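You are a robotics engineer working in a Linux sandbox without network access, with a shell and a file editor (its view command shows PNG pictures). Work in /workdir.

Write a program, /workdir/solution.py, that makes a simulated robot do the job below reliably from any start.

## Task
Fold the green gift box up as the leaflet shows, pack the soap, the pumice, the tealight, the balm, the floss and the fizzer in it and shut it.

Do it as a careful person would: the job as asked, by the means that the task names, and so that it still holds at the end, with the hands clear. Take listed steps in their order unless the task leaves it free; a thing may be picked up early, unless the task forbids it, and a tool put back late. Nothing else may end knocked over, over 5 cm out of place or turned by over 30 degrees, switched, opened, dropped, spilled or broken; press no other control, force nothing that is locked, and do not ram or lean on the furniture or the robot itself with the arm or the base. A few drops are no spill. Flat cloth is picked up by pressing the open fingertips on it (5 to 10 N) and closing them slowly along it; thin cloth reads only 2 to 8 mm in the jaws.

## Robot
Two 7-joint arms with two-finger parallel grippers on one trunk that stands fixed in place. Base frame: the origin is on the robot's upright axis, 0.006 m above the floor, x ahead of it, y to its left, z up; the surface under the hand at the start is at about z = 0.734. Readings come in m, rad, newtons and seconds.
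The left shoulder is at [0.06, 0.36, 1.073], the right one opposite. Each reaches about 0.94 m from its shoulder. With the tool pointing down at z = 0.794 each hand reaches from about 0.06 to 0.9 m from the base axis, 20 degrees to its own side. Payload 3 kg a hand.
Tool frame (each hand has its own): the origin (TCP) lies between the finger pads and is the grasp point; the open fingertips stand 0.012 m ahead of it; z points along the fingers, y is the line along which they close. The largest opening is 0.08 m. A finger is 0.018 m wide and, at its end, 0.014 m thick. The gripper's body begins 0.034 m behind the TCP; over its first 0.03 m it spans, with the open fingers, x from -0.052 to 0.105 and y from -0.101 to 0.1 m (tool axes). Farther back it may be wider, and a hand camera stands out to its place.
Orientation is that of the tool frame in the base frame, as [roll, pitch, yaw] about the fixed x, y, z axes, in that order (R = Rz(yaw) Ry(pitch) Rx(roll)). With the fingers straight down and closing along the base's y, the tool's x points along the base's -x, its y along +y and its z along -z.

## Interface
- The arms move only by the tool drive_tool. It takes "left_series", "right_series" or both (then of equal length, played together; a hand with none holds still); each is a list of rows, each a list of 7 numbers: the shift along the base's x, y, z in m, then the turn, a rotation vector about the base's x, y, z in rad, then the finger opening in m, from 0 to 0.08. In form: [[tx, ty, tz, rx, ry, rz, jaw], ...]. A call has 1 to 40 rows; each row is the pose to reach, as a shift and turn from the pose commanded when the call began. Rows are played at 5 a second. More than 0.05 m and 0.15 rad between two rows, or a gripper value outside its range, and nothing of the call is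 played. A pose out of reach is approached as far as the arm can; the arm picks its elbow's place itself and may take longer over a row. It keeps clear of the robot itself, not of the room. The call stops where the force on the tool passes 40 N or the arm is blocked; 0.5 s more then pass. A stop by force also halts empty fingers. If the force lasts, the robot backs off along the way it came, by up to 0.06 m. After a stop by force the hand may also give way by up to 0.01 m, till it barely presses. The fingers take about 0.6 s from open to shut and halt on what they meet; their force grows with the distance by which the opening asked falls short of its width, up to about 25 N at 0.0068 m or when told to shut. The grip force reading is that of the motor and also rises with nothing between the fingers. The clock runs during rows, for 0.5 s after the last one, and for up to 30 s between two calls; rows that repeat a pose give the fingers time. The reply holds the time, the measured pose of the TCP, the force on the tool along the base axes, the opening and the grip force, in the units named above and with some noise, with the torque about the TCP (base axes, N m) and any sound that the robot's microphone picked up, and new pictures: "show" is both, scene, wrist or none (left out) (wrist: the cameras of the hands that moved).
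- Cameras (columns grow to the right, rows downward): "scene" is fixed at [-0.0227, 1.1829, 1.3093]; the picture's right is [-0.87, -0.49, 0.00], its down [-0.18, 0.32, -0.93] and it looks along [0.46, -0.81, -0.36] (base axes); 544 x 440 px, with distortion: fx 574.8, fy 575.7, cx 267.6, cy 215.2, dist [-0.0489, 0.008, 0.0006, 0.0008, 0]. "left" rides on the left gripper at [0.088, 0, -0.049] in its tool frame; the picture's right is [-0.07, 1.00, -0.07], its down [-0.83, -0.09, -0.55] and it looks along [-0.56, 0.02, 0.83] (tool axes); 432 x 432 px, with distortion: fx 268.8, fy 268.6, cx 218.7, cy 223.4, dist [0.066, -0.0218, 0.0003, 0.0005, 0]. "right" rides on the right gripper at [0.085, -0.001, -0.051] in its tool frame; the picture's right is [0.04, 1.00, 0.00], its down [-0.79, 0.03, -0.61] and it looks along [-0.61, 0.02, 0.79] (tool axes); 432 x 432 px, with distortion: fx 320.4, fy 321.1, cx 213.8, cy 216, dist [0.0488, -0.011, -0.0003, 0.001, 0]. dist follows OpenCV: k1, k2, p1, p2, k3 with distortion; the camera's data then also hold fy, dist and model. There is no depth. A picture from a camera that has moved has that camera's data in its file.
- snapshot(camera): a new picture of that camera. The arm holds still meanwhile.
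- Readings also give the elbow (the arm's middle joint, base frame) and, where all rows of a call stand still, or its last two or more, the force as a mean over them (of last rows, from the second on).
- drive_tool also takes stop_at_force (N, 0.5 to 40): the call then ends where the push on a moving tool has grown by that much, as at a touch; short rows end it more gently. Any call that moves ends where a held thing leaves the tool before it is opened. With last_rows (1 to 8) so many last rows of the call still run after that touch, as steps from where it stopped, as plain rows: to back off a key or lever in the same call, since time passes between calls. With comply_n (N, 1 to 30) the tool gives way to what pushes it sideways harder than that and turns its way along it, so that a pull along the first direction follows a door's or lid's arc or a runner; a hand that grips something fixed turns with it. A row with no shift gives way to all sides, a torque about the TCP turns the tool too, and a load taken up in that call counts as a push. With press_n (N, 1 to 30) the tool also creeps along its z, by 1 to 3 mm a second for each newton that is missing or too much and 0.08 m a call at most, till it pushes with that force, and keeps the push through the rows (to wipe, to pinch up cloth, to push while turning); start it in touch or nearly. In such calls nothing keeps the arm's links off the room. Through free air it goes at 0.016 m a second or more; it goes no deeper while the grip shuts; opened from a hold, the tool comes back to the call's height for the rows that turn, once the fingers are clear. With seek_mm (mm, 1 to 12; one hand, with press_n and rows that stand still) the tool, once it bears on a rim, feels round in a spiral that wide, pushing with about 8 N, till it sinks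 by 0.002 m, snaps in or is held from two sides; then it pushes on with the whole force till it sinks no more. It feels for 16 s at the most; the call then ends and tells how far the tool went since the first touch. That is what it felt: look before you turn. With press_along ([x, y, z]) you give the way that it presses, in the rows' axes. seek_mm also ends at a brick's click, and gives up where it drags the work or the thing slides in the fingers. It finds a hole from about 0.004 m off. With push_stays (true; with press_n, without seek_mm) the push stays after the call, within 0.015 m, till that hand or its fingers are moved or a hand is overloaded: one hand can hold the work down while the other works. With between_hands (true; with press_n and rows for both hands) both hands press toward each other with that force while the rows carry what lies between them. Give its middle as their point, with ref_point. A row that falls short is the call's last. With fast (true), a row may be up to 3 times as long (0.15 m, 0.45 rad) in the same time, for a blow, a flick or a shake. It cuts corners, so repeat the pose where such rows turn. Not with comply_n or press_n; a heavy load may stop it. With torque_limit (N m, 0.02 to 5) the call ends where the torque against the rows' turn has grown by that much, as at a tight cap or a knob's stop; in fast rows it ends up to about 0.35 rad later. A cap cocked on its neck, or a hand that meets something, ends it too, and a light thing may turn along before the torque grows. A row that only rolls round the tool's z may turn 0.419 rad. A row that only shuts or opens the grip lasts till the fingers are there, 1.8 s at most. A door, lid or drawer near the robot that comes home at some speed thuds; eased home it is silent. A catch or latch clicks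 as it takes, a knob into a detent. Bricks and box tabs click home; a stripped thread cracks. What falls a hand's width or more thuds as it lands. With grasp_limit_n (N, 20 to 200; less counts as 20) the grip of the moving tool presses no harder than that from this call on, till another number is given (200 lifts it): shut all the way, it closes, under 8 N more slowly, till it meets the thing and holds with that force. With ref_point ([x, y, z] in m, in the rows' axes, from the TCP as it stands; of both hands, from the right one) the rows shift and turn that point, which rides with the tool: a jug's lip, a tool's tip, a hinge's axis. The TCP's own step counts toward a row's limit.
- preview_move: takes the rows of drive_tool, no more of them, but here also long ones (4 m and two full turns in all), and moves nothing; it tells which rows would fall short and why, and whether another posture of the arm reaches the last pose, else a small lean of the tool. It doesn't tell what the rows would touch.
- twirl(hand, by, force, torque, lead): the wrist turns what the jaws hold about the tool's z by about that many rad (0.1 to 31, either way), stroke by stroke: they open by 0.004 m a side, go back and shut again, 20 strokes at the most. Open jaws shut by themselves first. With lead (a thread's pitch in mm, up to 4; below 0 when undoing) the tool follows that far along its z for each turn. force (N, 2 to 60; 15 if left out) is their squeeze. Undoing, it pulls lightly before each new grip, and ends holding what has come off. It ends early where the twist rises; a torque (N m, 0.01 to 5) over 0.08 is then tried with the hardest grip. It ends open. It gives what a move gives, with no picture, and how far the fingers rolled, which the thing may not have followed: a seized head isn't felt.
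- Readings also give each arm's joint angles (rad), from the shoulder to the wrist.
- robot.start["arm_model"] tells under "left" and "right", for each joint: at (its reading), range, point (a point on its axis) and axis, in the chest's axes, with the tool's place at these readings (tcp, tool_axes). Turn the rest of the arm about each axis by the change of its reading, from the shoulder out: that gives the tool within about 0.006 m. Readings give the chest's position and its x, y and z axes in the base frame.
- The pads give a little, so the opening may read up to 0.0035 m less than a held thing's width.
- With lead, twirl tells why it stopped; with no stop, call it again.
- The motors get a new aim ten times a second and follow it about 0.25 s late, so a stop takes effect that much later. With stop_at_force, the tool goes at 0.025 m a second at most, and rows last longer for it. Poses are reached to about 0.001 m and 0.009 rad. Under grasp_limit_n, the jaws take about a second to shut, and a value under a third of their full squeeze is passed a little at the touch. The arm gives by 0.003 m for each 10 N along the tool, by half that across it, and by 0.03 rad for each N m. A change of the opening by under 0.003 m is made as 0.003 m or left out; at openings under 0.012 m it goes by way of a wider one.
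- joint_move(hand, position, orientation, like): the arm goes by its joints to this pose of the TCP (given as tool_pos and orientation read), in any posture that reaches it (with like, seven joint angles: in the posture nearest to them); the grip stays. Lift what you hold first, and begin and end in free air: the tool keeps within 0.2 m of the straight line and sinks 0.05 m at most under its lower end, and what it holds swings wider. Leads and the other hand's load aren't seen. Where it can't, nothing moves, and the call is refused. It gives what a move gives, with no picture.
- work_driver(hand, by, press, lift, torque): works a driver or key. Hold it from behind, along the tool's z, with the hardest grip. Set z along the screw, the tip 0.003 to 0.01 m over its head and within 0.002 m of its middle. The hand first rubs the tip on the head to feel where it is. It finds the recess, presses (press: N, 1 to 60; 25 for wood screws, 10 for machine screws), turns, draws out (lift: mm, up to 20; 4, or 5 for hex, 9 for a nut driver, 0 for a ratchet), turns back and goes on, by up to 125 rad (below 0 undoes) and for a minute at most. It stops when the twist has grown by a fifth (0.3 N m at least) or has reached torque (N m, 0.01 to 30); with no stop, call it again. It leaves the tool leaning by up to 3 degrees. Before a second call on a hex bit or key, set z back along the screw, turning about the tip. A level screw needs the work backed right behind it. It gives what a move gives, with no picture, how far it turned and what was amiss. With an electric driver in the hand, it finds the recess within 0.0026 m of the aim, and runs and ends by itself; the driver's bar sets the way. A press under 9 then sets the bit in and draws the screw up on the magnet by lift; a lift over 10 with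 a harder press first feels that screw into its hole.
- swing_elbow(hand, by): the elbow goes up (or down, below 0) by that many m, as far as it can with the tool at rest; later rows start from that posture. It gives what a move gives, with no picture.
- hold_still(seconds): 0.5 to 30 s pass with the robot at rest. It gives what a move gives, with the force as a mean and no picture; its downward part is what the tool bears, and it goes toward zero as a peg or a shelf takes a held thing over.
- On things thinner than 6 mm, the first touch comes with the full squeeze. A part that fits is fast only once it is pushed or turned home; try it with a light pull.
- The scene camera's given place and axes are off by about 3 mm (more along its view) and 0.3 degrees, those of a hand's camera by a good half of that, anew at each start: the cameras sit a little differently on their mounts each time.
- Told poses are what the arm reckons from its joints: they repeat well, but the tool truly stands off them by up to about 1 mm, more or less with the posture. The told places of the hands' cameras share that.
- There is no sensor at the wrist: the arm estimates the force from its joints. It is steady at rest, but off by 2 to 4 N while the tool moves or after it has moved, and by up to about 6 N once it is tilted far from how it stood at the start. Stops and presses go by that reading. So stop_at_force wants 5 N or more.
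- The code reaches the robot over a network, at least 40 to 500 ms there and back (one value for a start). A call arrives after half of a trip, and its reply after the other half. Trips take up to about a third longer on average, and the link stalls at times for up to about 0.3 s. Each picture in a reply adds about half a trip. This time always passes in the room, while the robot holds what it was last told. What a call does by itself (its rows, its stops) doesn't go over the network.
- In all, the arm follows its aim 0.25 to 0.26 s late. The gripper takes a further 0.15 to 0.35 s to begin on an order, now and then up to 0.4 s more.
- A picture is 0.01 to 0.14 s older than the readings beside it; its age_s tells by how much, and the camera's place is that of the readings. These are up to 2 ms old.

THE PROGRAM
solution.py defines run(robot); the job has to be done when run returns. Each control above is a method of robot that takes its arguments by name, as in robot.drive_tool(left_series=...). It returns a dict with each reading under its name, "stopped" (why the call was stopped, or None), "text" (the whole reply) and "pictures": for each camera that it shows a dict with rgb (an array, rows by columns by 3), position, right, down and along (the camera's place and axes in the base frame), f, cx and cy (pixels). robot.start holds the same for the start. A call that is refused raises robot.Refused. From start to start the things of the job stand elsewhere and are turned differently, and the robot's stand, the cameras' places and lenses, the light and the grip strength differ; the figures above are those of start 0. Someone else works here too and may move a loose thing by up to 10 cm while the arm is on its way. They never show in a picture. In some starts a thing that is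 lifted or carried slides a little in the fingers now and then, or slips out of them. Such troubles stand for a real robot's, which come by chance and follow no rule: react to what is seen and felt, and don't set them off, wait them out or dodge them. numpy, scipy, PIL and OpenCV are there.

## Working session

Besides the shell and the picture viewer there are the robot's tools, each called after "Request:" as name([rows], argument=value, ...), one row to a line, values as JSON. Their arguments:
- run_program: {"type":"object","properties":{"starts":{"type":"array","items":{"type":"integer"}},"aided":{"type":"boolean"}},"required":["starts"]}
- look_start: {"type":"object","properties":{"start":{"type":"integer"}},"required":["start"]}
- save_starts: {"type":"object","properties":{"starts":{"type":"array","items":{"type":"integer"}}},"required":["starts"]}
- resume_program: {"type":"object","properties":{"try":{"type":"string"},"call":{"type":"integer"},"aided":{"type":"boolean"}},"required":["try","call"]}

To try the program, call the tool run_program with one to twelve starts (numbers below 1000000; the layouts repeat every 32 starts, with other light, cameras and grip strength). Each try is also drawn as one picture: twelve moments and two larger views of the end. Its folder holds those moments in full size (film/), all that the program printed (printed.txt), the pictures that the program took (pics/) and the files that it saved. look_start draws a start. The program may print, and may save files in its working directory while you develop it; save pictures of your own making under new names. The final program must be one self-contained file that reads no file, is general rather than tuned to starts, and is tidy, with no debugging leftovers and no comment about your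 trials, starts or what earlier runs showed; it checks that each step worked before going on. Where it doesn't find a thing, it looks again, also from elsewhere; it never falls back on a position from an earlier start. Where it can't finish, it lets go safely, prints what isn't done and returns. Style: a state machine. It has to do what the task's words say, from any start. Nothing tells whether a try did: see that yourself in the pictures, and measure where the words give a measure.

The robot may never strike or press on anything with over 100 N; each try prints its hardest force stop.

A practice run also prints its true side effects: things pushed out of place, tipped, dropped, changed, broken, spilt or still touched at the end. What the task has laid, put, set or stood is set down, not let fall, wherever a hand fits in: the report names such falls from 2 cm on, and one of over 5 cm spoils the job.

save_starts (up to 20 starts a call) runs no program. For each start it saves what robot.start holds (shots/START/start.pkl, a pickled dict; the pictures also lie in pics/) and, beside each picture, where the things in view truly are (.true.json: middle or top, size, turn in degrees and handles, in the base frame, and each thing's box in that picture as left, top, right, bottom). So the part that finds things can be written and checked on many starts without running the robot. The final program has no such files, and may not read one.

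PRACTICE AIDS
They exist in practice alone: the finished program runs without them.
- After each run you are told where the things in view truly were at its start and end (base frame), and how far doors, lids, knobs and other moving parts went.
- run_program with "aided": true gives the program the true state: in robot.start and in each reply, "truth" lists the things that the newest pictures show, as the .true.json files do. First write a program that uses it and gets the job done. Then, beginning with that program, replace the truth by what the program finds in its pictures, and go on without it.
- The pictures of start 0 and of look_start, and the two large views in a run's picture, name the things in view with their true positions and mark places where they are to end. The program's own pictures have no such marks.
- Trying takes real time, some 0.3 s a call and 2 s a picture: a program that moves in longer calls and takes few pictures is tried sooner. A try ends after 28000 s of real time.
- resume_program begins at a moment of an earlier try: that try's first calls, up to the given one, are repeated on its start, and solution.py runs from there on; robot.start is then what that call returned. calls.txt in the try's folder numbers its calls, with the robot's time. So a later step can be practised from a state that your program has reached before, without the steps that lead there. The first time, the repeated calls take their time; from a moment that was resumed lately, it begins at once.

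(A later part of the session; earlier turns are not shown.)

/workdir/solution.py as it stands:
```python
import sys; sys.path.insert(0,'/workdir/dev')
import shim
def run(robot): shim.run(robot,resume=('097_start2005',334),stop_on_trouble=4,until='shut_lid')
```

```bash
cd /workdir && cat src/g_job.py
```

```text
# ---------------------------------------------------------------- the job

SURVEY = ((340, 450, 450, 450), (600, 450, 720, 450), (640, 300, 850, 330),     # the left camera's x and y,
          (640, 160, 850, 70), (560, 160, 640, 130), (450, 160, 460, 160))      # and the x and y that it faces
ROUGH_TABLE = 736                               # the table's height until it has been seen and felt
OVER_EDGE, ON_TABLE, TURNING = 25, 108, 140     # how far behind the table's edge the box is worked on
SIDES = ('left side', 'right side')
EARS = ('left front ear', 'left back ear', 'right front ear', 'right back ear')
FRONT = ('front', 'top', 'inner')
HINGES, WINGS = ('back', 'lid'), ('left wing', 'right wing')
LID = (*HINGES, *WINGS, 'flap')
WINGS_IN = 125      # how far the lid has turned once its wings are between the sides


class Job:
    """The state machine. A state looks, does what is still to do and returns the state to go on with:

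    find_box > feel_table > check_cameras > check_hands > raise_sides > turn_ears > fold_front > crease_lid
    > pack > shut_lid > check_lid. A state that has worked on the box returns itself, so that its work is checked.
    """

    def __init__(self, robot):
        self.arms, self.tries = Arms(robot), Counter()
        self.table, self.edge, self.edge_range, self.first_views = ROUGH_TABLE, None, None, []
        self.box, self.unchanged = None, []     # the box as it should be, and as it may be if the last stroke failed
        self.things, self.fallen, self.failed_grips = {}, set(), []
        self.to_do = ['fold the box', 'pack the things', 'shut the box']

    def run(self):
        state = self.find_box
        try:
            while state:
                try:
                    state = state()
                except Trouble as trouble:
                    print(f'{state.__name__}: {trouble}')
                    self.let_go()
                    self.insist(state.__name__.replace('_', ' '), 24 if state == self.pack else 10)
                    state = self.check_lid if state == self.shut_lid else state
        except Exception as reason:     # whatever ends the job early, the hands let go first
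            self.let_go()
            print(f"Stopped: {reason}. Not done: {', '.join(self.to_do)}.")

    def may_try(self, what, times):
        """Count a try; tells whether it is within so many."""
        self.tries[what] += 1
        return self.tries[what] <= times

    def insist(self, what, times):
        """Count a try at something that has to work, and give up after so many."""
        if not self.may_try(what, times):
            raise GiveUp(f'could not {what}')

    def expect(self, folds):
        """Note what the next stroke is to bring about; gives the box as it is before that."""
        sprung_back = self.box.folded({name: 0.6 * angle for name, angle in folds.items()})
        self.unchanged, self.box = [self.box] + [sprung_back] * bool(folds), self.box.folded(folds)
        return self.unchanged[0]

    # -- states

    def find_box(self):
        """Look over the table for the flat blank."""
        self.first_views = self.survey()
        blank = Box((0, 0, self.table), 0).found_in(self.first_views)
        if blank is None:
            raise Trouble('the flat box is not to be seen')
        self.box = blank.snapped(self.first_views, z_spread=30)
        self.edge_range, self.table = [200, self.box.origin[0]], self.box.origin[2]
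        del self.tries['feel for the edge']
        return self.feel_table

    def feel_table(self):
        """Feel for table just behind the edge that was seen, and for air just before it."""
        if not self.may_try('feel for the edge', 3):
            return self.find_box
        self.edge = find_table_edge([self.first_views[:2], self.first_views[2:]], self.table, *self.edge_range)
        self.note_survey(self.first_views)

        def room(k, x):
            point = self.edge.point(k * x, -5)[None]
            return min(room_among(self.things.values(), point), self.box.distance(point)[0], 45) - abs(x - 170) / 100

        spots = {k: max(range(120, 380, 10), key=lambda x: room(k, x)) for k in SIDE}

        def touches(y, *depths):
            self.arms.travel({k: self.edge.side(k, x, y, 25) for k, x in spots.items()}, self.table + 60)
            self.arms.go({k: self.edge.side(k, x, y, 10) for k, x in spots.items()}, 6)
            for depth in depths:
                self.arms.go({k: self.edge.side(k, x, y, -depth) for k, x in spots.items()}, 2, wait=1)
                if max(map(self.arms.held_up, SIDE)) > 3.5:
                    break
            return [self.arms.held_up(k) > 1.5 for k in SIDE]

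        if not all(touches(-5, 3, 6, 9, 12)):
            self.edge_range[0] = self.edge.origin[0] + 4
            raise Trouble("the table's edge is farther than it looked")
        self.table = self.edge.origin[2] = self.box.origin[2] = np.mean([self.arms.measured(k)[2] for k in SIDE]) - TIP
        if any(touches(-24, 5)):
            self.edge_range[1] = self.edge.origin[0] - 4
            raise Trouble("the table's edge is nearer than it looked")
        return self.check_cameras

    def check_cameras(self):
        """Learn from the blank how the cameras sit on the hands."""
        self.hover(ELBOWS_UP)
        views = self.arms.look()
        blank = self.box.fitted(views)
        earlier = self.first_views if np.linalg.norm(blank.origin - self.box.origin) < 7 else self.survey()
        self.arms.camera_errors = camera_errors(blank, earlier + views)
        return self.check_hands

    def check_hands(self):
        """Learn from the blank how far wide elbows put the hands off."""
        self.hover(ELBOWS_UP)
        self.see_box(())
        self.hover(ELBOWS_WIDE)
        for k, view in zip(SIDE, self.arms.look()):
            self.arms.correct(k, hand_error(self.box, view))
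        return self.raise_sides

    def raise_sides(self):
        """Stand both sides up, with the blank's front over the table's edge."""
        self.see_box([name for name in SIDES + EARS if self.box.folds[name]])
        for k, side in SIDE.items():
            step = f'raise the {side} side'
            if self.box.folds[f'{side} side'] < (84, 80, 76, 65)[self.tries[step]]:
                if self.is_ready(OVER_EDGE, k, slack=1):
                    self.insist(step, 3)
                    box = self.expect({f'{side} side': 92, f'{side} front ear': -33, f'{side} back ear': -33})
                    raise_side(self.arms, box, k, 9 * self.tries[step])
                return self.raise_sides
        return self.turn_ears

    def turn_ears(self):
        """Turn the sides' four ears inward."""
        self.see_box(SIDES + EARS)
        for k, side in reversed(SIDE.items()):
            ears = {end: name for end, name in ((-1, f'{side} front ear'), (1, f'{side} back ear'))
                    if self.box.folds[name] < 62}
            if ears:
                if self.is_ready(ON_TABLE, k):
                    self.insist(f'turn the {side} ears in', 3)
                    fold_ears(self.arms, self.expect(dict.fromkeys(ears.values(), 85)), k, list(ears))
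                return self.turn_ears
        self.slide_box(ON_TABLE, -1)    # taking it between the hands stands the sides straight again
        return self.fold_front

    def fold_front(self):
        """Roll the front wall over the ears and press its tabs into the floor until they click."""
        self.see_box(SIDES + FRONT if self.box.folds['front'] else SIDES)
        step, rolled = 'fold the front wall and seat its tabs', self.box.folds['front'] > 80
        if rolled and ('click' in self.arms.sounds or not self.may_try('press the tabs again', 2)):
            self.box = self.box.folded(dict.fromkeys(FRONT + SIDES + ('left front ear', 'right front ear'), 90))
            return self.crease_lid
        if self.is_ready(ON_TABLE, -1):
            self.insist(step, 6)
            box, self.arms.sounds = self.expect(dict.fromkeys(FRONT, 90)), ''
            (straddle_front if rolled else roll_front)(self.arms, box, -1)
            lock_front(self.arms, box, -1)
        return self.fold_front

    def crease_lid(self):
        """Raise the back wall and bend the lid's wings and flap inward."""
        if self.box.folds['flap']:
            self.see_box(LID, lift=50)
        else:
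            self.see_box(HINGES + WINGS if self.box.folds['back'] else ())
        nearer = nearer_hand(self.box.point(0, 220))
        for k, name in ((1, 'right wing'), (-1, 'left wing'), (nearer, 'flap')):
            if self.box.folds[name] < 25:
                if self.is_ready(ON_TABLE):
                    self.insist(f'crease the {name}', 3)
                    box = self.expect({name: 56, 'back': 33 if name == 'flap' else 44})
                    (crease_flap if name == 'flap' else crease_wing)(self.arms, box, k)
                return self.crease_lid
        self.to_do = ['pack the things', 'shut the box']
        return self.pack

    def pack(self):
        """Lay the next thing into the box, until all are seen to lie well in it."""
        contents = self.see_contents(self.see_box(HINGES))
        if not self.is_ready(ON_TABLE, slack=5):
            return self.pack
        fallen_in = [name for name in self.fallen if is_inside(self.box, self.things[name].place)]
        for name in [*fallen_in, *KINDS]:
            if name not in contents or not self.lies_well(contents[name]) and self.may_try(f'tidy the {name}', 2):
                self.insist(f'pack the {name}', 10)
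                self.hover(ELBOWS_UP)
                thing = self.see_thing(name)
                if not self.lies_well(thing) or name in self.fallen and self.may_try(f'lay the {name} anew', 4):
                    self.move_thing(thing, [], into_box=True)
                else:
                    self.fallen.discard(name)
                return self.pack
        self.to_do = ['shut the box']
        return self.shut_lid

    def shut_lid(self):
        """Lower the lid with its wings inside, tuck its flap in and press it home."""
        self.insist('shut the lid', 5)
        self.hover(ELBOWS_WIDE)
        box = self.expect(dict.fromkeys(LID, 90))
        k = 1 if (wrap(box.yaw + 90) > 0) == (box.origin[0] > 500) else -1     # so that the other arm has room
        if box.lid_turn() < WINGS_IN:
            lower_lid(self.arms, box, k)
        else:
            self.arms.go({k: at_front(box, k, -110, 115)})
        tuck_flap(self.arms, box, k)
        press_lid(self.arms, box, k)
        return self.check_lid

    def check_lid(self):
        """End the job if the lid lies level and neither a wing nor the flap sticks out."""
        views = self.see_box(HINGES)
        if self.box.lid_turn() < WINGS_IN:
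            self.see_box(LID, lift=50)
            return self.shut_lid if self.is_ready(ON_TABLE, slack=5) else self.check_lid
        shut = self.box.folded(dict.fromkeys(LID, 90))
        left_out = any(shut.folded({name: 10}).cover(views) > shut.cover(views) for name in (*WINGS, 'flap'))
        if left_out or self.box.lid_turn() < 176:
            return self.shut_lid
        print('The box is folded, packed and shut.')
        return None

    # -- looking

    def survey(self):
        """Views of the whole table; each survey is taken from a little elsewhere."""
        self.tries['survey'] += 1
        aside = 40 * ((self.tries['survey'] - 1) % 3)
        self.arms.go({k: raised(q, self.table + 330) for k, q in self.arms.aim.items()})
        views = []
        for x, y, to_x, to_y in SURVEY:
            self.arms.go({k: self.arms.facing(k, (x, -k * (y + aside), self.table + 410), (to_x, -k * to_y, self.table))
                          for k in SIDE}, 45)
            views += self.arms.look()
        return views

    def hover(self, postures=None, lift=0):
        """Bring both hands to where their cameras see the box from either side; lifted, they see all of the lid."""
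        x, y, _ = self.edge.local(self.box.point(0, 50 + 0.7 * lift))
        frame = Frame(self.edge.point(x, max(y, 75)), self.edge.yaw)
        self.arms.settle({k: leaned(k, frame.side(k, 110, 0, 195 + lift, 0, 80), frame.origin) for k in SIDE},
                         self.table + 110, postures)

    def see_box(self, names, lift=0):
        """Look at the box, and update its place and the named creases."""
        for attempt in range(4):
            self.hover(lift=60 if attempt == 2 else lift)
            views = self.arms.look()
            box = self.box.fitted(views, names)
            box = max([box] + [other.fitted(views, names) for other in self.unchanged], key=lambda b: b.merit(views))
            if box.support(views) > 0.4:
                moved, self.box, self.unchanged = np.linalg.norm(box.origin - self.box.origin), box, []
                if moved < 30:
                    return views
            elif attempt == 2:
                self.hover(ELBOWS_UP)
                self.box = self.box.found_in(self.survey()) or self.box
        raise Trouble("the box doesn't look as it should")

    def is_on_table(self, places):
        depth = self.edge.local(places)[..., 1]
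        return (depth > 0) & (depth < 520) & (np.linalg.norm(places[..., :2], axis=-1) < 980)

    def note(self, found):
        """Note where these things lie on the table, unless an overturned thing may have been taken for them."""
        for name, thing in found.items():
            packed = name not in self.fallen and is_inside(self.box, self.things.get(name, thing).place)
            if not packed and room_among([other for other in self.others(thing) if other.plain], thing.place[None]) > 0:
                self.things[name] = thing

    def note_survey(self, views, wanted=None):
        """Note the things in these views; a fallen one that is wanted may be known by its outline alone."""
        middles = [view.eye + view.axes[:, 2] * (self.table - view.eye[2]) / view.axes[2, 2] for view in views]
        patches = [Patch(view, middle, 300) for view, middle in zip(views, middles)]
        found = find_things(patches, self.is_on_table)
        self.note(found)
        if wanted in self.fallen - set(found):
            others = self.others(self.things[wanted])
            allowed = [self.is_on_table(patch.places) & patch.is_free(others) for patch in patches]
            match = best_match(wanted, patches, allowed, FACES[0])
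            if match.score > GOOD_OUTLINE:
                self.things[wanted] = match

    def see_contents(self, views):
        """The things that lie in the box, less those that fell and want a closer look."""
        found = find_things([Patch(view, self.box.point(0, 10, 3), 120) for view in views],
                            lambda places: is_inside(self.box, places))
        found |= {name: thing for name, thing in self.things.items()
                  if thing.plain and is_inside(self.box, thing.place)}
        contents = {name: thing.snapped(views, self.things.get(name, thing).scale)
                    for name, thing in found.items() if name not in self.fallen}
        self.things.update(contents)
        return contents

    def others(self, thing):
        return [other for other in self.things.values() if other.name != thing.name]

    def lies_well(self, thing):
        """Whether the thing lies flat on the box's floor and leaves room for the lid."""
        return thing.flat and thing.place[2] < self.table + 6 and room_for_lid(self.box, thing.extent()) > -1.2

    def reach(self, k, q):
        """Bring one hand to this pose, while the other one stands clear."""
        self.arms.travel({k: q, -k: self.edge.side(-k, 400, 150, 195, 0, 80)}, self.table + 135)

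    def look_down(self, place, aside=0):
        k = nearer_hand(place)
        q = pose((place[0], place[1] - k * aside, self.table + 215), 180 + 90 * k, -20, 0, 80, self.arms.mounts[k][0])
        self.reach(k, leaned(k, q, place))
        return self.arms.look([k])[0]

    def see_near(self, last, least):
        """The thing as it now lies near its last known place, or None."""
        floor = vec(*last.place[:2], self.table + 3 * is_inside(self.box, last.place))
        views = [self.look_down(floor)]
        if last.name in self.fallen or last.plain or is_inside(self.box, floor):
            views.append(self.look_down(floor, 90))
            return (find_fallen(last.name, views, floor, self.others(last), least)
                    or find_fallen(last.name, views[::-1], floor, self.others(last), least))
        found = find_things([Patch(views[0], floor, 150)], self.is_on_table)
        self.note(found)
        return found[last.name].snapped(views) if last.name in found else None

    def see_thing(self, name):
        """Where the thing lies now: where it was last seen, or wherever a new survey shows it."""
        for least in (GOOD_OUTLINE, *[FAINT_OUTLINE] * 3):
            last = self.things.get(name)
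            thing = last and self.see_near(last, least)
            if not thing or not self.is_on_table(thing.place):
                self.fallen |= {name} & set(self.things)
                self.note_survey(self.survey(), name)
                continue
            self.things[name] = thing
            if np.linalg.norm((thing.place - last.place)[:2]) < 30:
                return thing
        raise Trouble(f'the {name} is not to be seen')

    # -- making room

    def stand(self, depth, k):
        """Where the box is to stand: square to the edge, within reach and not too near the shoulder on side k."""
        aside = next((x for x in range(0, 70, 5)
                      if not k or np.linalg.norm(from_shoulder(k, self.edge.point(k * (240 - x), -30))) > 305), 70)
        return Frame(self.edge.point(-k * aside, min(depth, max(85, 580 - self.edge.origin[0]))), self.edge.yaw)

    def is_ready(self, depth, k=0, slack=2):
        """Whether the box and the arms are ready for a stroke of hand k; if not, takes a step toward that."""
        x, y, _ = self.stand(depth, k).local(self.box.origin)
        slack *= max(1, self.tries['slide the box into place'] / 3)
        if abs(x) > 12 * slack or abs(y) > 5 * slack or abs(wrap(self.box.yaw - self.edge.yaw)) > 2.5 * slack:
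            self.slide_box(depth, k)
            return False
        del self.tries['slide the box into place']
        self.hover(ELBOWS_WIDE)
        return True

    def slide_box(self, depth, k):
        """Clear the way and slide the box toward its stand; large turns are made in steps, well on the table."""
        turn = wrap(self.box.yaw + 90)
        goal = self.stand(depth if abs(turn) < 50 else ON_TABLE, k)
        if abs(turn) > 100:
            goal = Frame(self.edge.point(0, TURNING), -90 + 90 * np.sign(turn))
        way = [self.box.toward(goal, share) for share in np.linspace(0, 1, 11)]
        if 'pack the things' not in self.to_do or not self.clear(way):
            self.insist('slide the box into place', 9)
            self.hover(ELBOWS_WIDE)
            box, self.box = self.expect({}), Box(way[-1].origin, way[-1].yaw, self.box.folds)
            if box.lid_turn() > 15:
                return draw(self.arms, box, way)
            come_beside(self.arms, box)
            if self.may_try('feel beside the box', 1):
                feel_beside(self.arms, box)
            slide(self.arms, box, way)

    def room_from_work(self, places, way):
        """How far these places lie outside of where the hands work and where the box is to slide."""
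        x, y, _ = self.edge.local(places).T
        left, right = (self.edge.local(self.stand(0, k).origin)[0] for k in (1, -1))
        rooms = [np.max([0.6 * left - 245 - x, x - 0.6 * right - 245, y - 400], 0)]
        for frame in way:
            x, y, _ = frame.local(places).T
            rooms += [Box(frame.origin, frame.yaw, self.box.folds).distance(places) - 42,
                      np.hypot(abs(x) - 145, y - 25) - 62]
        return np.min(rooms, 0)

    def clear(self, way):
        """Put aside the things that lie in the way; tells whether there were any."""
        while len(self.things) < len(KINDS) and self.may_try('find all the things', 2):
            self.note_survey(self.survey())
        in_the_way = [thing for thing in self.things.values()
                      if not is_inside(self.box, thing.place) and self.room_from_work(thing.place, way) < 0]
        if in_the_way:
            self.hover(ELBOWS_UP)
        for thing in sorted(in_the_way, key=lambda thing: thing.place[0]):
            self.insist(f'put the {thing.name} aside', 6)
            self.move_thing(self.see_thing(thing.name), way)
        return bool(in_the_way)

    def free_place(self, k, thing, others, way):
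        """A place near the thing that is within reach and clear of the work and of the others."""
        places = np.array([self.edge.point(k * x, y) for x in range(260, 580, 15) for y in range(80, 340, 15)])
        ends = [-400, 400] + [other.place[1] for other in self.things.values()]
        rooms = [self.room_from_work(places, way) - 20, (room_among(others, places[:, None]) - 70) / 2,
                 REACH - 60 - np.array([np.linalg.norm(from_shoulder(k, place)) for place in places]),
                 places[:, 1] - min(ends), max(ends) - places[:, 1]]
        return places[np.argmax(np.minimum(rooms, 0).sum(0) - np.linalg.norm(places - thing.place, axis=1) / 30)]

    # -- carrying

    def move_thing(self, thing, way, into_box=False):
        """Carry the thing into the box, or else to a free place from which it can be packed."""
        k, others = nearer_hand(thing.place), self.others(thing)
        grip = choose_grip(k, thing, others, self.box, self.failed_grips) if thing.flat else None
        if grip is None:
            return self.set_free(k, thing)
        across = thing.round or abs(wrap(grip[3] - thing.yaw, 180)) < 10
        if into_box and across and np.abs(grip[4:6]).max() < 1:
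            laid = choose_slot(thing, [other for other in others if is_inside(self.box, other.place)], self.box)
            goal = pose(laid.place + (0, 0, GRIP_HEIGHT), 180 + 22 * k + wrap(laid.yaw - 22 * k, 180))
        else:
            laid = replace(thing, place=self.free_place(k, thing, others, way))
            goal = opened(shifted(grip, laid.place - thing.place), 0)
        self.take(k, thing, grip)
        return self.carry(k, laid, goal)

    def set_free(self, k, thing):
        """Nudge a thing that stands on its edge or lies in a corner toward where it has the most room."""
        def room(way):
            place = (thing.place + way)[None]
            walls = (room_for_lid(self.box, place) if is_inside(self.box, thing.place) else
                     min(self.box.distance(place)[0], self.edge.local(place)[0, 1]))
            return min(walls, 60) + min(room_among(self.others(thing), place), 30) / 2

        way = max((rz(thing.yaw + turn)[:, 1] * 28 for turn in range(0, 360, 45 if thing.flat else 180)), key=room)
        above = thing.place + (0, 0, thing.size[2] + 18) + 2 * unit(way)
        self.reach(k, leaned(k, pose(above, 180 + 45 * k + wrap(thing.yaw + 90 - 45 * k, 180)), above))
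        self.fallen.add(thing.name)
        nudge(self.arms, k, way, not thing.flat)

    def take(self, k, thing, grip):
        """Grip the thing, if it is still there, and check the grip by its width."""
        self.reach(k, shifted(grip, (0, 0, 55)))
        if (Patch(self.arms.look([k])[0], thing.place, 70).still_shows(thing) < 0.3
                and self.may_try(f'look again for the {thing.name}', 3)):
            raise Trouble(f'the {thing.name} is no longer under the hand')
        self.failed_grips.append(grip)
        with suppress(Trouble):
            self.arms.go({k: grip}, 5, stop_at_force=12)
        if np.linalg.norm((self.arms.aim[k] - grip)[:3]) > 5:
            raise Trouble(f'the fingers find no room beside the {thing.name}')
        grip = self.arms.aim[k]
        self.arms.go({k: opened(grip, 0)}, wait=3, grasp_limit_n=20)
        if abs(self.arms.measured(k)[6] + 1 - width_of(thing, grip[3])) > 6:
            self.arms.go({k: grip}, wait=2)
            raise Trouble(f'the {thing.name} is not in the grip as it should be')
        self.arms.load = k, thing, opened(self.failed_grips.pop(), 0)

    def carry(self, k, laid, goal):
        """Carry what the hand holds to where it is to lie, and set it down there."""
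        start, lead = opened(self.arms.aim[k], 0), goal[:3] - laid.place
        self.arms.go({k: [np.r_[point + lead, start[3:]] for point in lift_way(self.box, k, start[:3] - lead)]
                      + [np.r_[point + lead, goal[3:]] for point in lift_way(self.box, k, laid.place)[::-1]]}, 24)
        set_down(self.arms, k, goal, 5 if is_inside(self.box, laid.place) else 16)
        self.things[laid.name], self.arms.load = laid, None
        self.fallen.discard(laid.name)
        self.arms.go({k: shifted(self.arms.aim[k], (0, 0, 60))}, 15, grasp_limit_n=200)

    def let_go(self):
        """Put back what is carried, open the hands and draw them clear."""
        if self.arms.load:
            k, thing, grip = self.arms.load
            with suppress(Trouble):
                self.arms.go({k: opened(self.arms.aim[k], 0)}, wait=3)
                if self.arms.measured(k)[6] > 10:
                    self.carry(k, thing, grip)
        if self.arms.load:
            if self.arms.measured(k)[6] > 10:
                with suppress(Trouble):
                    self.arms.go({k: shifted(self.arms.aim[k], (0, 0, -55))}, 5, stop_at_force=8)
            self.things[thing.name] = replace(thing, place=vec(*self.arms.aim[k][:2], self.table))
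            self.fallen.add(thing.name)
            self.arms.load = None
        for k in SIDE:
            with suppress(Trouble):
                q = opened(self.arms.aim[k], max(25, self.arms.measured(k)[6] + 4))
                self.arms.go({k: q}, wait=3, grasp_limit_n=200)
        for k in SIDE:
            with suppress(Trouble):
                q = self.arms.aim[k]
                back = shifted(q, -40 * axes(q)[:, 2] * (q[2] < self.table + 170))
                self.arms.go({k: [back, raised(back, self.table + 170)]}, 10)


def run(robot):
    Job(robot).run()
```

```bash
cd /workdir && cp dev/final096.py solution.py && md5sum solution.py && cat src/f_handling.py && cat dev/edge1.py && cat dev/edge2.py && cat dev/shim.py && cat dev/use && cat dev/mk
```

```text
19689222177138c37f9fe33c84c16566  solution.py
# ---------------------------------------------------------------- handling the things

SLOTS = {'soap': (-4, -19, 179), 'pumice': (-55, -12, 61), 'tealight': (51, 38, 133),   # x, y and the jaws' line,
         'balm': (-41, 33, 160), 'floss': (49, -15, 46), 'fizzer': (6, 36, 134)}        # with room for the fingers
GRIP_HEIGHT = 6     # of the fingertips above a thing's foot


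def fingers(q, rise=0):
    return np.r_[finger(q, -1, rise), finger(q, 1, rise)]


def room_for_fingers(box, points):
    """The least distance from each set of points to the upper edges of the open box's walls and back ears."""
    x, y, _ = np.moveaxis(box.local(points), -1, 0)
    return np.min([89 - abs(x), y + 55.5, 80 - y, np.maximum(44 - abs(x), 59.5 - y)], (0, -1))


def room_for_lid(box, points):
    """The least distance from each set of points to where the wings, the flap and the back wall go."""
    x, y, _ = np.moveaxis(box.local(points), -1, 0)
    return np.min([85 - abs(x), y + 50, 61 - y], (0, -1))


def is_inside(box, places):
    x, y, _ = np.moveaxis(box.local(places), -1, 0)
    return (box.folds['front'] > 60) & (abs(x) < 91) & (-64 < y) & (y < 90)


def width_of(thing, heading):
    return np.ptp(thing.outline()[0] @ rz(heading)[:, 1])


def choose_grip(k, thing, others, box, failed):
    """The best pose in which to take the thing: across it, with room for the fingers and the camera; or None."""
    ahead = 180 + np.degrees(np.arctan2(*from_shoulder(k, thing.place)[1::-1]))
    tips, choices = thing.place + (0, 0, GRIP_HEIGHT), []
    neighbours = [other for other in others if other.place[2] + other.size[2] > tips[2] - 2]
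    for turn, play in itertools.product(range(0, 360, 10 if thing.round else 90), (18, 8)):
        heading = ahead + 45 * k + wrap(thing.yaw + turn - ahead - 45 * k)
        width = width_of(thing, heading)
        q = leaned(k, pose(tips, heading, jaw=width + play), tips)
        q = shifted(q, (0, 0, max(0, thing.place[2] + 3 - fingers(q)[:, 2].min())))
        at_rim = fingers(q, np.clip(box.origin[2] + 35 - tips[2], 0, 26))
        walls = (room_for_fingers(box, at_rim) if is_inside(box, thing.place) else
                 box.distance(at_rim).min() if box.is_begun() else 99)
        camera = q[:3] + np.array([(105, y, -31) for y in (-15, 0, 15)]) @ axes(q).T
        height = camera[:, 2].min() - thing.place[2]
        camera_room = min(height - 8, max(height - 22, room_among(others, camera)))
        room = min(8, walls, room_among(neighbours, fingers(q, 12)), camera_room)
        bite = thing.place[2] + thing.size[2] - fingers(opened(q, width))[:, 2].max()
        tried = any(np.linalg.norm(miss[:3] - q[:3]) < 8 and abs(wrap(miss[3] - q[3], 180)) < 25 for miss in failed)
        if walls > -5 and not tried and abs(heading - ahead - 45 * k) < 150:
            awkward = abs(heading - 180 - 45 * k) / 60 + 2 * (not thing.round and turn % 180 > 0)
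            choices.append((room + bite / 2 + (play - width) / 4 - awkward, q))
    return max(choices, key=lambda choice: choice[0])[1] if choices else None


def choose_slot(thing, others, box):
    """The thing as it is to lie in the box: near its slot, or else wherever it and the fingers have room."""
    x, y, line = SLOTS[thing.name]
    near = itertools.product(np.arange(x - 6, x + 7), np.arange(y - 6, y + 7))
    places = np.array([box.point(*xy, 3) for xy in (*near, *itertools.product(range(-68, 69, 4), range(-36, 45, 4)))])
    off = np.linalg.norm(places - box.point(x, y, 3), axis=1)
    choices = []
    for turn in range(-90, 90, 6):
        laid = replace(thing, place=np.zeros(3), yaw=box.yaw + line + 90 + turn)
        q = pose((0, 0, GRIP_HEIGHT), laid.yaw, jaw=laid.size[1])
        ring, low, high = (places[:, None] + points for points in (laid.outline(24)[0], fingers(q, 8), fingers(q, 26)))
        room = np.minimum(room_among(others, ring), room_for_lid(box, places[:, None] + laid.extent()))
        room = np.min([room, room_for_fingers(box, high), np.maximum(room_among(others, low), room - 8)], 0)
        score = np.minimum(room, 4) - 3 * np.tanh((off + abs(turn) / 3) / 9)
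        choices.append((score.max(), turn, replace(laid, place=places[score.argmax()], score=room[score.argmax()])))
    return max(choices)[2]


def lift_way(box, k, place):
    """Where a carried thing's foot passes between this place and the box's side, clear of walls and lid."""
    x, y, _ = box.local(place)
    if not box.is_begun():
        return [box.point(x, y, 32)]
    if abs(x) < 150 and y < 90:
        return [box.point(x, y, 48), box.point(k * 140, 0, 48)]
    return [box.point(x, y, 32)] + [box.point(k * max(k * x, 240), y, 32), box.point(k * 240, 20, 32)] * int(y > 20)


def set_down(arms, k, goal, play):
    """Lower the held thing until it stands, a little aside if it lands on a rim, and open the jaws by `play`."""
    for aside in (0, 3.5, -3.5):
        low = shifted(goal, aside * axes(goal)[:, 0] - (0, 0, 0.5))
        above = raised(low, arms.aim[k][2] + 3 * bool(aside))
        try:
            arms.go({k: [raised(arms.aim[k], above[2]), above, low]}, 5, stop_at_force=8)
        except Trouble:
            arms.go({k: opened(arms.aim[k], 0)}, wait=1)
        width = arms.measured(k)[6]
        if width < 10:
            raise Trouble('the thing has left the fingers')
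        if arms.measured(k)[2] < goal[2] + 9:
            arms.go({k: opened(arms.aim[k], width + play)}, wait=3)
            return
    raise Trouble('something is under the thing')


def nudge(arms, k, way, tip_over):
    """Press the fingertips on the thing under them and draw it this way; then push it over, if it is to be."""
    with suppress(Trouble):
        arms.go({k: shifted(arms.aim[k], (0, 0, -28))}, 2, stop_at_force=7)
    q = opened(arms.measured(k), 0)
    stages = [(0, -1.5), (1, -1.5)] + [(1, 8), (0, 8), (0, -7), (1.8, -7)] * tip_over
    arms.go({k: [shifted(q, share * way + (0, 0, up)) for share, up in stages]}, 4, stop_at_force=22)
    arms.go({k: shifted(arms.aim[k], (0, 0, 60))}, 15)


import pickle,glob,json,sys
from main import *
from mont import mont
np.set_printoptions(precision=1,suppress=True,linewidth=200)
def load(run):
    L=pickle.load(open(f'/workdir/runs/{run}/looks.pkl','rb')); fs=sorted(glob.glob(f'/workdir/runs/{run}/pics/*.png'),key=lambda f:int(f.split('/')[-1].split('_')[0]))
    fs=[f for f in fs if 'scene' not in f]; eyes=1000*np.array([json.load(open(f[:-4]+'.json'))['position'] for f in fs])
    want=np.array([q[:3]+axes(q)@(87,0,-50) for l in L for q in l['hands']])[:12]
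    i=min(range(len(fs)-len(want)+1),key=lambda i:np.abs(eyes[i:i+len(want)]-want).sum()); fs=fs[i:]; out=[]
    for l in L:
        if len(fs)>=len(l['sides']): l['files']=[fs.pop(0) for _ in l['sides']]; out.append(l)
    return out
def views(l):
    out=[]
    for f,k,q in zip(l['files'],l['sides'],l['hands']):
        p=json.load(open(f[:-4]+'.json')); p['rgb']=cv2.imread(f)[...,::-1]; p.setdefault('f',p.get('fx'))
        v=View(p,q,l['shifts'][k]).corrected(l['errors'][k]); v.bgr=p['rgb'][...,::-1].copy(); out.append(v)
    return out
if __name__=='__main__':
    L=load('099_start2005'); ims=[]
    for l in L[:3]:
        v=views(l)[-1]; T=L[2]['T']['tealight']; c=1000*np.array(T['centre']); floor=vec(*c[:2],l['table']); others=[t for n,t in l['things'].items() if n!='tealight']
        print(l['by'],T['centre'],T['size'],T['tilt'],l['box'].local(c),l['box'].local(v.eye))
        for face in FACES[:2]:
            p=Patch(v,floor,150,KINDS['tealight'].size[face[2]]); near=np.linalg.norm(p.places-floor,axis=2)<15
            for al in (p.is_free(others),near): m=p.search('tealight',al,face); print('  ',face,round(m.score,2),m.place-floor,m.yaw)
        t=Thing('tealight',floor,l['box'].yaw+90,face=FACES[1]); im=cv2.resize(v.bgr,None,fx=3,fy=3,interpolation=cv2.INTER_CUBIC)
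        for z,col in ((38,(0,0,255)),(19,(255,255,0))): cv2.polylines(im,[np.int32(3*v.project(t.outline()[0]+(0,0,z))+1)],True,col,1)
        x,y=np.int32(3*v.project(c)); ims.append(im[max(y-160,0):y+160,x-170:x+170])
    mont(ims,cols=3)
from edge1 import *
import prev,os
def desc(m,c):
    return 'None' if m is None else f"{'p' if m.plain else 'c'}{FACES.index(m.face)} {m.score:.2f} e{np.linalg.norm((m.place-c)[:2]):.0f}"
for d in sorted(glob.glob('/workdir/runs/*/looks.pkl')):
    run=d.split('/')[3]
    if run[:3] not in sys.argv[1:]: continue
    L=pickle.load(open(d,'rb'))
    if not any(a['by']==b['by']=='look_down' for a,b in zip(L,L[1:])): continue
    L=load(run); n=0
    for a,b in zip(L,L[1:]):
        if not(a['by']==b['by']=='look_down' and a['sides']==b['sides'] and isinstance(a['thing'],str)): continue
        V=views(a)+views(b)
        if abs(np.linalg.norm(V[0].eye-V[1].eye)-90)>8: continue
        n+=1
        if n>(1 if run[:3]=='099' else 8): break
        name=a['thing']; last=a['things'][name]; T=b['T'][name]; c=1000*np.array(T['centre']); floor=vec(*last.place[:2],a['table']+3*is_inside(a['box'],last.place))
        others=[t for k,t in a['things'].items() if k!=name]; po=[prev.Thing(**t.__dict__) for t in others]
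        old=prev.find_fallen(name,V,floor,po) or prev.find_fallen(name,V[::-1],floor,po)
        new=find_fallen(name,V,floor,others,0.3) or find_fallen(name,V[::-1],floor,others,0.3)
        mask=others+[Thing('balm',vec(*c[:2],floor[2]+z),scale=1.5) for z in (0,20)]; false=[]
        for face in FACES:
            P=[Patch(v,floor,150,Thing(name,floor,face=face).seen_height) for v in V]; false.append(round(float(best_match(name,P,[p.is_free(mask) for p in P],face).score),2))
        print(run[:3],run[9:],name[:4],'tilt',T['tilt'],a['box'].local(c).round().astype(int),'old',desc(old,c),'| new',desc(new,c),'| false',*false,flush=True)
import sys,pickle,os,time,traceback
import main
from main import *
np.set_printoptions(precision=1,suppress=True,linewidth=220)
NAME={'front wall':'front','wall top':'top','inner wall':'inner','back wall':'back','lid flap':'flap','left lid wing':'left wing','right lid wing':'right wing'}
def ab(n): return ''.join(w[0] for w in n.split()) if ' ' in n else n[:2]
class Done(BaseException): pass
class Spy:
    def __init__(s,r,n=0):
        s.r=r; s.n=n; s.T={}; s.fresh={}; s.Refused=r.Refused; s.start=r.start; s.peak={'left':0,'right':0}; s.note(r.start); s.det=open('detail.txt','w',buffering=1); s.where=''
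    def note(s,o):
        s.t=o.get('time') or s.__dict__.get('t',0)
        for t in o.get('truth') or []:
            n=t['name'].replace('green gift box ','').replace('green gift ',''); n=NAME.get(n,n); s.T[n]=s.fresh[n]=t
    def __getattr__(s,name):
        def f(**kw):
            s.n+=1; o=getattr(s.r,name)(**kw); s.note(o)
            if name!='snapshot':
                for h in s.peak: s.peak[h]=max(s.peak[h],np.linalg.norm(o[h+'_wrist_force']))
                if 'left the tool' in str(o['stopped']): print('   LEFT',s.n,s.where)
                if 'heard' in o: print('   heard',s.n,o['heard'])
                if 'out of reach' in o['text']: print('   REACH',s.n,[l for l in o['text'].split('\n') if 'out of reach' in l])
            return o
        return f
def run(robot,until=None,resume=None,film=(),stop_on_trouble=False,margin=False):
    sys.stdout=open('log.txt','w',buffering=1)
    assert bool(resume)==(robot.start['time']>0),'wrong tool'
    if resume:
        D=pickle.load(open(f'/workdir/runs/{resume[0]}/states.pkl','rb'))[resume[1]]; spy=Spy(robot,resume[1])
        job=Job.__new__(Job); job.fallen=set(); job.failed_grips=[]; job.__dict__.update(pickle.loads(D['job'])); job.arms=Arms.__new__(Arms); job.arms.__dict__.update(pickle.loads(D['arms'])); job.arms.robot=spy; job.arms.reply=robot.start; job.arms.load=None; job.arms.postures=ELBOWS_WIDE if job.arms.postures[0][0]<0 else ELBOWS_UP
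    else: spy=Spy(robot); job=Job(spy)
    if resume and D.get('resync'): job.arms.aim={k:job.arms.measured(k) for k in SIDE}
    states={}; looks=[]
    def truthline():
        b=spy.T.get('box'); return ' '.join(f"{ab(n)}{t['now']:.0f}" for n,t in spy.fresh.items() if 'now' in t and abs(t['now'])>1.5)+(f" {b['centre']} {b['yaw']} {b['tilt']}" if b else '')
    def wrapstate(name):
        f=getattr(Job,name)
        def g(self):
            if name==until: raise Done
            states[spy.n]=dict(state=name,job=pickle.dumps({k:v for k,v in self.__dict__.items() if k not in('arms','first_views')}),arms=pickle.dumps({k:v for k,v in self.arms.__dict__.items() if k not in('robot','reply','seen')}))
            print(f'> {name} {spy.n} t{spy.t:.0f}',end=''); return f(self)
        g.__name__=name; setattr(Job,name,g)
    for n in STATES:
        if hasattr(Job,n): wrapstate(n)
    def after(owner,name,post):
        f=getattr(owner,name)
        def g(*a,**k):
            pre=job.box; r=f(*a,**k); post(r,pre,*a); return r
        setattr(owner,name,g)
    def sawbox(views,pre,self,names=(),*a):
        b=self.box; t=spy.T.get('box'); s=f'  box sup {b.support(views):.2f}'
        s+=f" err {(b.origin-1000*np.array(t['centre']))[:2]} {wrap(b.yaw-t['yaw']):.1f}" if t else ''
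        print(s,'at',self.edge.local(b.origin)[:2].round(),f'{wrap(b.yaw-self.edge.yaw):.0f}',' '.join(f"{ab(n)} {b.folds[n]:.0f}"+(f"/{spy.T[n]['now']:.0f}" if n in spy.fresh else '') for n in PANELS if n in names))
    after(Job,'see_box',sawbox)
    look=Arms.look
    def lookx(self,sides=SIDE):
        pics=[]; snap=spy.snapshot; n0=spy.n; old=spy.fresh; spy.fresh={}
        def sn(camera): o=snap(camera=camera); pics.append((o['pictures'][camera],self.measured(-1 if camera=='left' else 1))); return o
        spy.snapshot=sn; r=look(self,sides); del spy.snapshot
        if pics: looks.append(dict(n=spy.n,by=sys._getframe(1).f_code.co_name,hands=[q for p,q in pics],sides=list(sides),box=job.box,unchanged=job.unchanged,errors=self.camera_errors,shifts={k:self.error(k) for k in SIDE},things=dict(job.things),T=dict(spy.T),fresh=list(spy.fresh),table=job.table,names=sys._getframe(1).f_locals.get('names'),thing=sys._getframe(1).f_locals.get('thing') or sys._getframe(2).f_locals.get('name')))
        else: spy.fresh=old
        return r
    Arms.look=lookx
    def err(t):
        u=spy.T.get(t.name)
        return f"{t.name[:4]} {t.score:.2f}"+(f" e{(t.place-1000*np.array(u['centre']))[:2]}"+('' if t.round else f" {wrap(t.yaw-u['yaw'],180):.0f}")+f" w{t.size[1]-1000*u['size'][1]:.0f}"+(f" TILT{u['tilt']}" if u['tilt']>2 else '') if u else f' {t.place[:2].round()}')
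    after(Job,'see_thing',lambda t,*a:print('  saw',err(t),(t.face,round(t.place[2]-job.table)) if t.plain or t.place[2]>job.table+4 else ''))
    after(Job,'see_contents',lambda r,*a:r and print('  in:',*[err(t)+f' r{room_for_lid(job.box,t.outline()[0]):.0f};' for t in ([r[n] for n in KINDS if n in r][-1 if len(r)<6 else 0:])]))
    after(main,'choose_slot',lambda t,*a:print('  slot',job.box.local(t.place)[:2]-SLOTS[t.name][:2],f'room {t.score:.1f}'))
    after(Job,'feel_table',lambda r,*a:print(f'  table {job.table:.1f}',spy.T['box']['foot_top_z'] if spy.T else '',job.edge.origin[0],round(job.edge.yaw,1),[f'{t.score:.2f}' for t in job.things.values()]))
    after(Arms,'correct',lambda r,pre,self,k,e:print(f' [{k} err {self.wide_errors[k]}]',end=''))
    def stroke(owner,name):
        f=getattr(owner,name)
        def g(*a,**k):
            spy.peak={'left':0,'right':0}; spy.where=name
            try: r=f(*a,**k)
            finally: spy.where=''
            print(f'  {name}',a[2] if len(a)>2 and isinstance(a[2],int) else '',f"F {spy.peak['left']:.0f} {spy.peak['right']:.0f}",'' if r is None else np.round(r,1)); return r
        setattr(owner,name,g)
    for n in STROKES:
        if hasattr(main,n): stroke(main,n)
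    play=Arms.play
    def playx(self,rows,options):
        if spy.where in film: spy.fresh={}; options=dict(options,show='both')
        try: play(self,rows,options)
        finally: print(spy.n,sys._getframe(2).f_code.co_name,sys._getframe(2).f_lineno,*[f"|{(self.measured(k)-self.aim[k])[:3]} F{np.round(self.reply[h+'_wrist_force']).astype(int)} w{self.measured(k)[6]:.1f} q{np.degrees(self.reply[h+'_joint angles']).round().astype(int).tolist()}" for k,h in SIDE.items()],truthline() if spy.where in film else '',file=spy.det)
        if margin and spy.where:
            d=(self.aim[1]-self.aim[-1])[:3]*(1,1,0)
            if np.linalg.norm(d)<200:
                spy.n+=1; o=robot.preview_move(left_series=[[0,-0.002*i,0,0,0,0,self.aim[-1][6]/1000] for i in range(1,21)]); t=o['text'] if isinstance(o,dict) else str(o)
                if 'meet' in t: print('     margin',sys._getframe(2).f_code.co_name,sys._getframe(2).f_lineno,t[:130].replace('\n',' '),np.round(self.reply['left_elbow'],2).tolist(),np.round(self.reply['right_elbow'],2).tolist())
    Arms.play=playx
    if stop_on_trouble:
        let_go=Job.let_go; count=[0]
        def lg(self):
            spy.fresh={}; [spy.snapshot(camera=c) for c in ('scene',)]; self.arms.look(); print('  at',spy.n,truthline()); count[0]+=1
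            if count[0]>=stop_on_trouble: raise Done
            let_go(self)
        Job.let_go=lg
    if resume: Job.find_box=getattr(Job,D['state'])
    try: job.run()
    except Done: pass
    except Exception: traceback.print_exc(file=sys.stdout)
    print('end',spy.n,round(spy.t),'cpu',round(time.process_time()))
    pickle.dump(states,open('states.pkl','wb')); pickle.dump(looks,open('looks.pkl','wb'))
STATES='find_box feel_table check_cameras check_hands raise_sides turn_ears fold_front seat_tabs crease_lid pack shut_lid check_lid'.split()
STROKES='feel_beside slide draw raise_side fold_ears roll_front lock_front crease_wing crease_flap lower_lid tuck_flap press_lid set_down'.split()
#!/bin/bash
cd /workdir; dev/mk
printf "import sys; sys.path.insert(0,'/workdir/dev')\nimport shim\ndef run(robot): shim.run(robot,%s)\n" "$1" > solution.py
cd dev; python -c "import shim"
#!/bin/bash
cd /workdir; cat src/[a-z]_*.py > dev/main.py
```

```bash
cd /workdir && ls runs | tr '\n' ' ' | fold -w 200 | tail -20; ls runs/099* ; cat dev/borrow.py
```

```text
003_start0 004_start0 005_start2 006_start2 007_start2 008_start2 009_start2 010_start2 011_start2 012_start2 013_start2 014_start2 015_start2 016_start2 017_start2 018_start2 019_start2 020_start2 02
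1_start2 022_start2 023_start2 024_start2 025_start2 026_start2 027_start2 028_start2 029_start2 030_start2 031_start2 032_start2 033_start2 034_start2 035_start2 036_start2 037_start2 038_start2 039_
start2 040_start2 041_start2 042_start2 043_start2 044_start1 044_start10 044_start11 044_start14 044_start15 044_start3 044_start4 044_start5 044_start6 044_start7 044_start8 044_start9 045_start2 04
7_start2 048_start2 049_start2 050_start14 051_start11 052_start14 053_start14 054_start2 055_start2 056_start2 057_start2 058_start2 059_start2 060_start11 060_start14 060_start6 060_start9 061_start
6 062_start6 063_start33 063_start35 063_start37 063_start40 063_start47 063_start50 063_start61 063_start62 064_start40 064_start62 065_start40 066_start40 066_start44 066_start45 066_start48 066_sta
rt49 066_start51 066_start52 066_start62 067_start45 068_start85 068_start86 068_start87 068_start88 068_start89 068_start90 069_start45 070_start45 071_start45 072_start45 073_start45 074_start66 074
_start68 074_start87 074_start88 074_start90 074_start91 074_start92 074_start95 075_start103 075_start106 075_start129 075_start163 075_start197 075_start232 075_start267 075_start96 076_start103 077
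_start103 077_start127 077_start135 077_start167 078_start135 079_start135 080_start135 081_start135 082_start135 083_start326 083_start329 083_start332 083_start333 083_start334 083_start335 083_star
t336 083_start337 083_start338 083_start339 084_start334 085_start340 085_start341 085_start342 085_start345 085_start349 085_start350 085_start352 085_start353 085_start358 085_start366 086_start1026
 086_start1027 086_start1028 086_start1029 086_start1031 086_start1032 086_start1034 086_start1035 086_start1047 086_start1048 086_start1050 086_start1051 087_start1026 088_start1026 089_start1026 090
_start1026 090_start1030 090_start1033 090_start1036 090_start1037 090_start1038 090_start1039 090_start1040 090_start1041 090_start1042 091_start1026 092_start1026 093_start1026 094_start1026 095_sta
rt1026 095_start1043 095_start1044 095_start1045 095_start1046 095_start1049 095_start1052 095_start1053 095_start1054 095_start1055 096_start2001 096_start2004 096_start2007 096_start2010 096_start20
13 096_start2016 096_start2019 096_start2022 096_start2025 096_start2028 096_start2031 096_start2034 097_start2002 097_start2005 097_start2008 097_start2011 097_start2014 097_start2017 097_start2020 0
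97_start2023 097_start2026 097_start2029 097_start2032 097_start2035 098_start2005 098_start2008 099_start2005 calls.txt
detail.txt
film
film.png
log.txt
looks.pkl
pics
printed.txt
solution.py
states.pkl
import pickle,glob,sys
from main import *
def call_of(run,pic):
    pics=[int(f.split('/')[-1][:3]) for f in sorted(glob.glob(f'/workdir/runs/{run}/pics/*.png'))]; pics=[p for p in pics if p]
    calls=[int(l.split()[0]) for l in open(f'/workdir/runs/{run}/calls.txt') if 'snapshot' in l]
    return calls[pics.index(pic)]
def borrow(run,donor,pic,count,fallen=None):
    S=pickle.load(open(f'/workdir/runs/{donor}/states.pkl','rb'))
    for n,D in sorted(S.items()):
        J=pickle.loads(D['job'])
        if D['state']=='pack' and sum(bool(is_inside(J['box'],t.place)) for t in J['things'].values())==count and not J['fallen']: break
    if fallen: J['things'][fallen[0]]=replace(J['things'][fallen[0]],place=J['box'].point(*fallen[1])); J['fallen']={fallen[0]}
    D=dict(D,job=pickle.dumps(J),resync=True); c=call_of(run,pic)-1
    pickle.dump({c:D},open(f'/workdir/runs/{run}/states.pkl','wb')); print(run,c,n,{k:t.place[:2].round().tolist() for k,t in J['things'].items()})
if __name__=='__main__':
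    borrow('097_start2005','098_start2005',383,2,('tealight',(75,30)))
    borrow('097_start2008','098_start2008',383,4)
```

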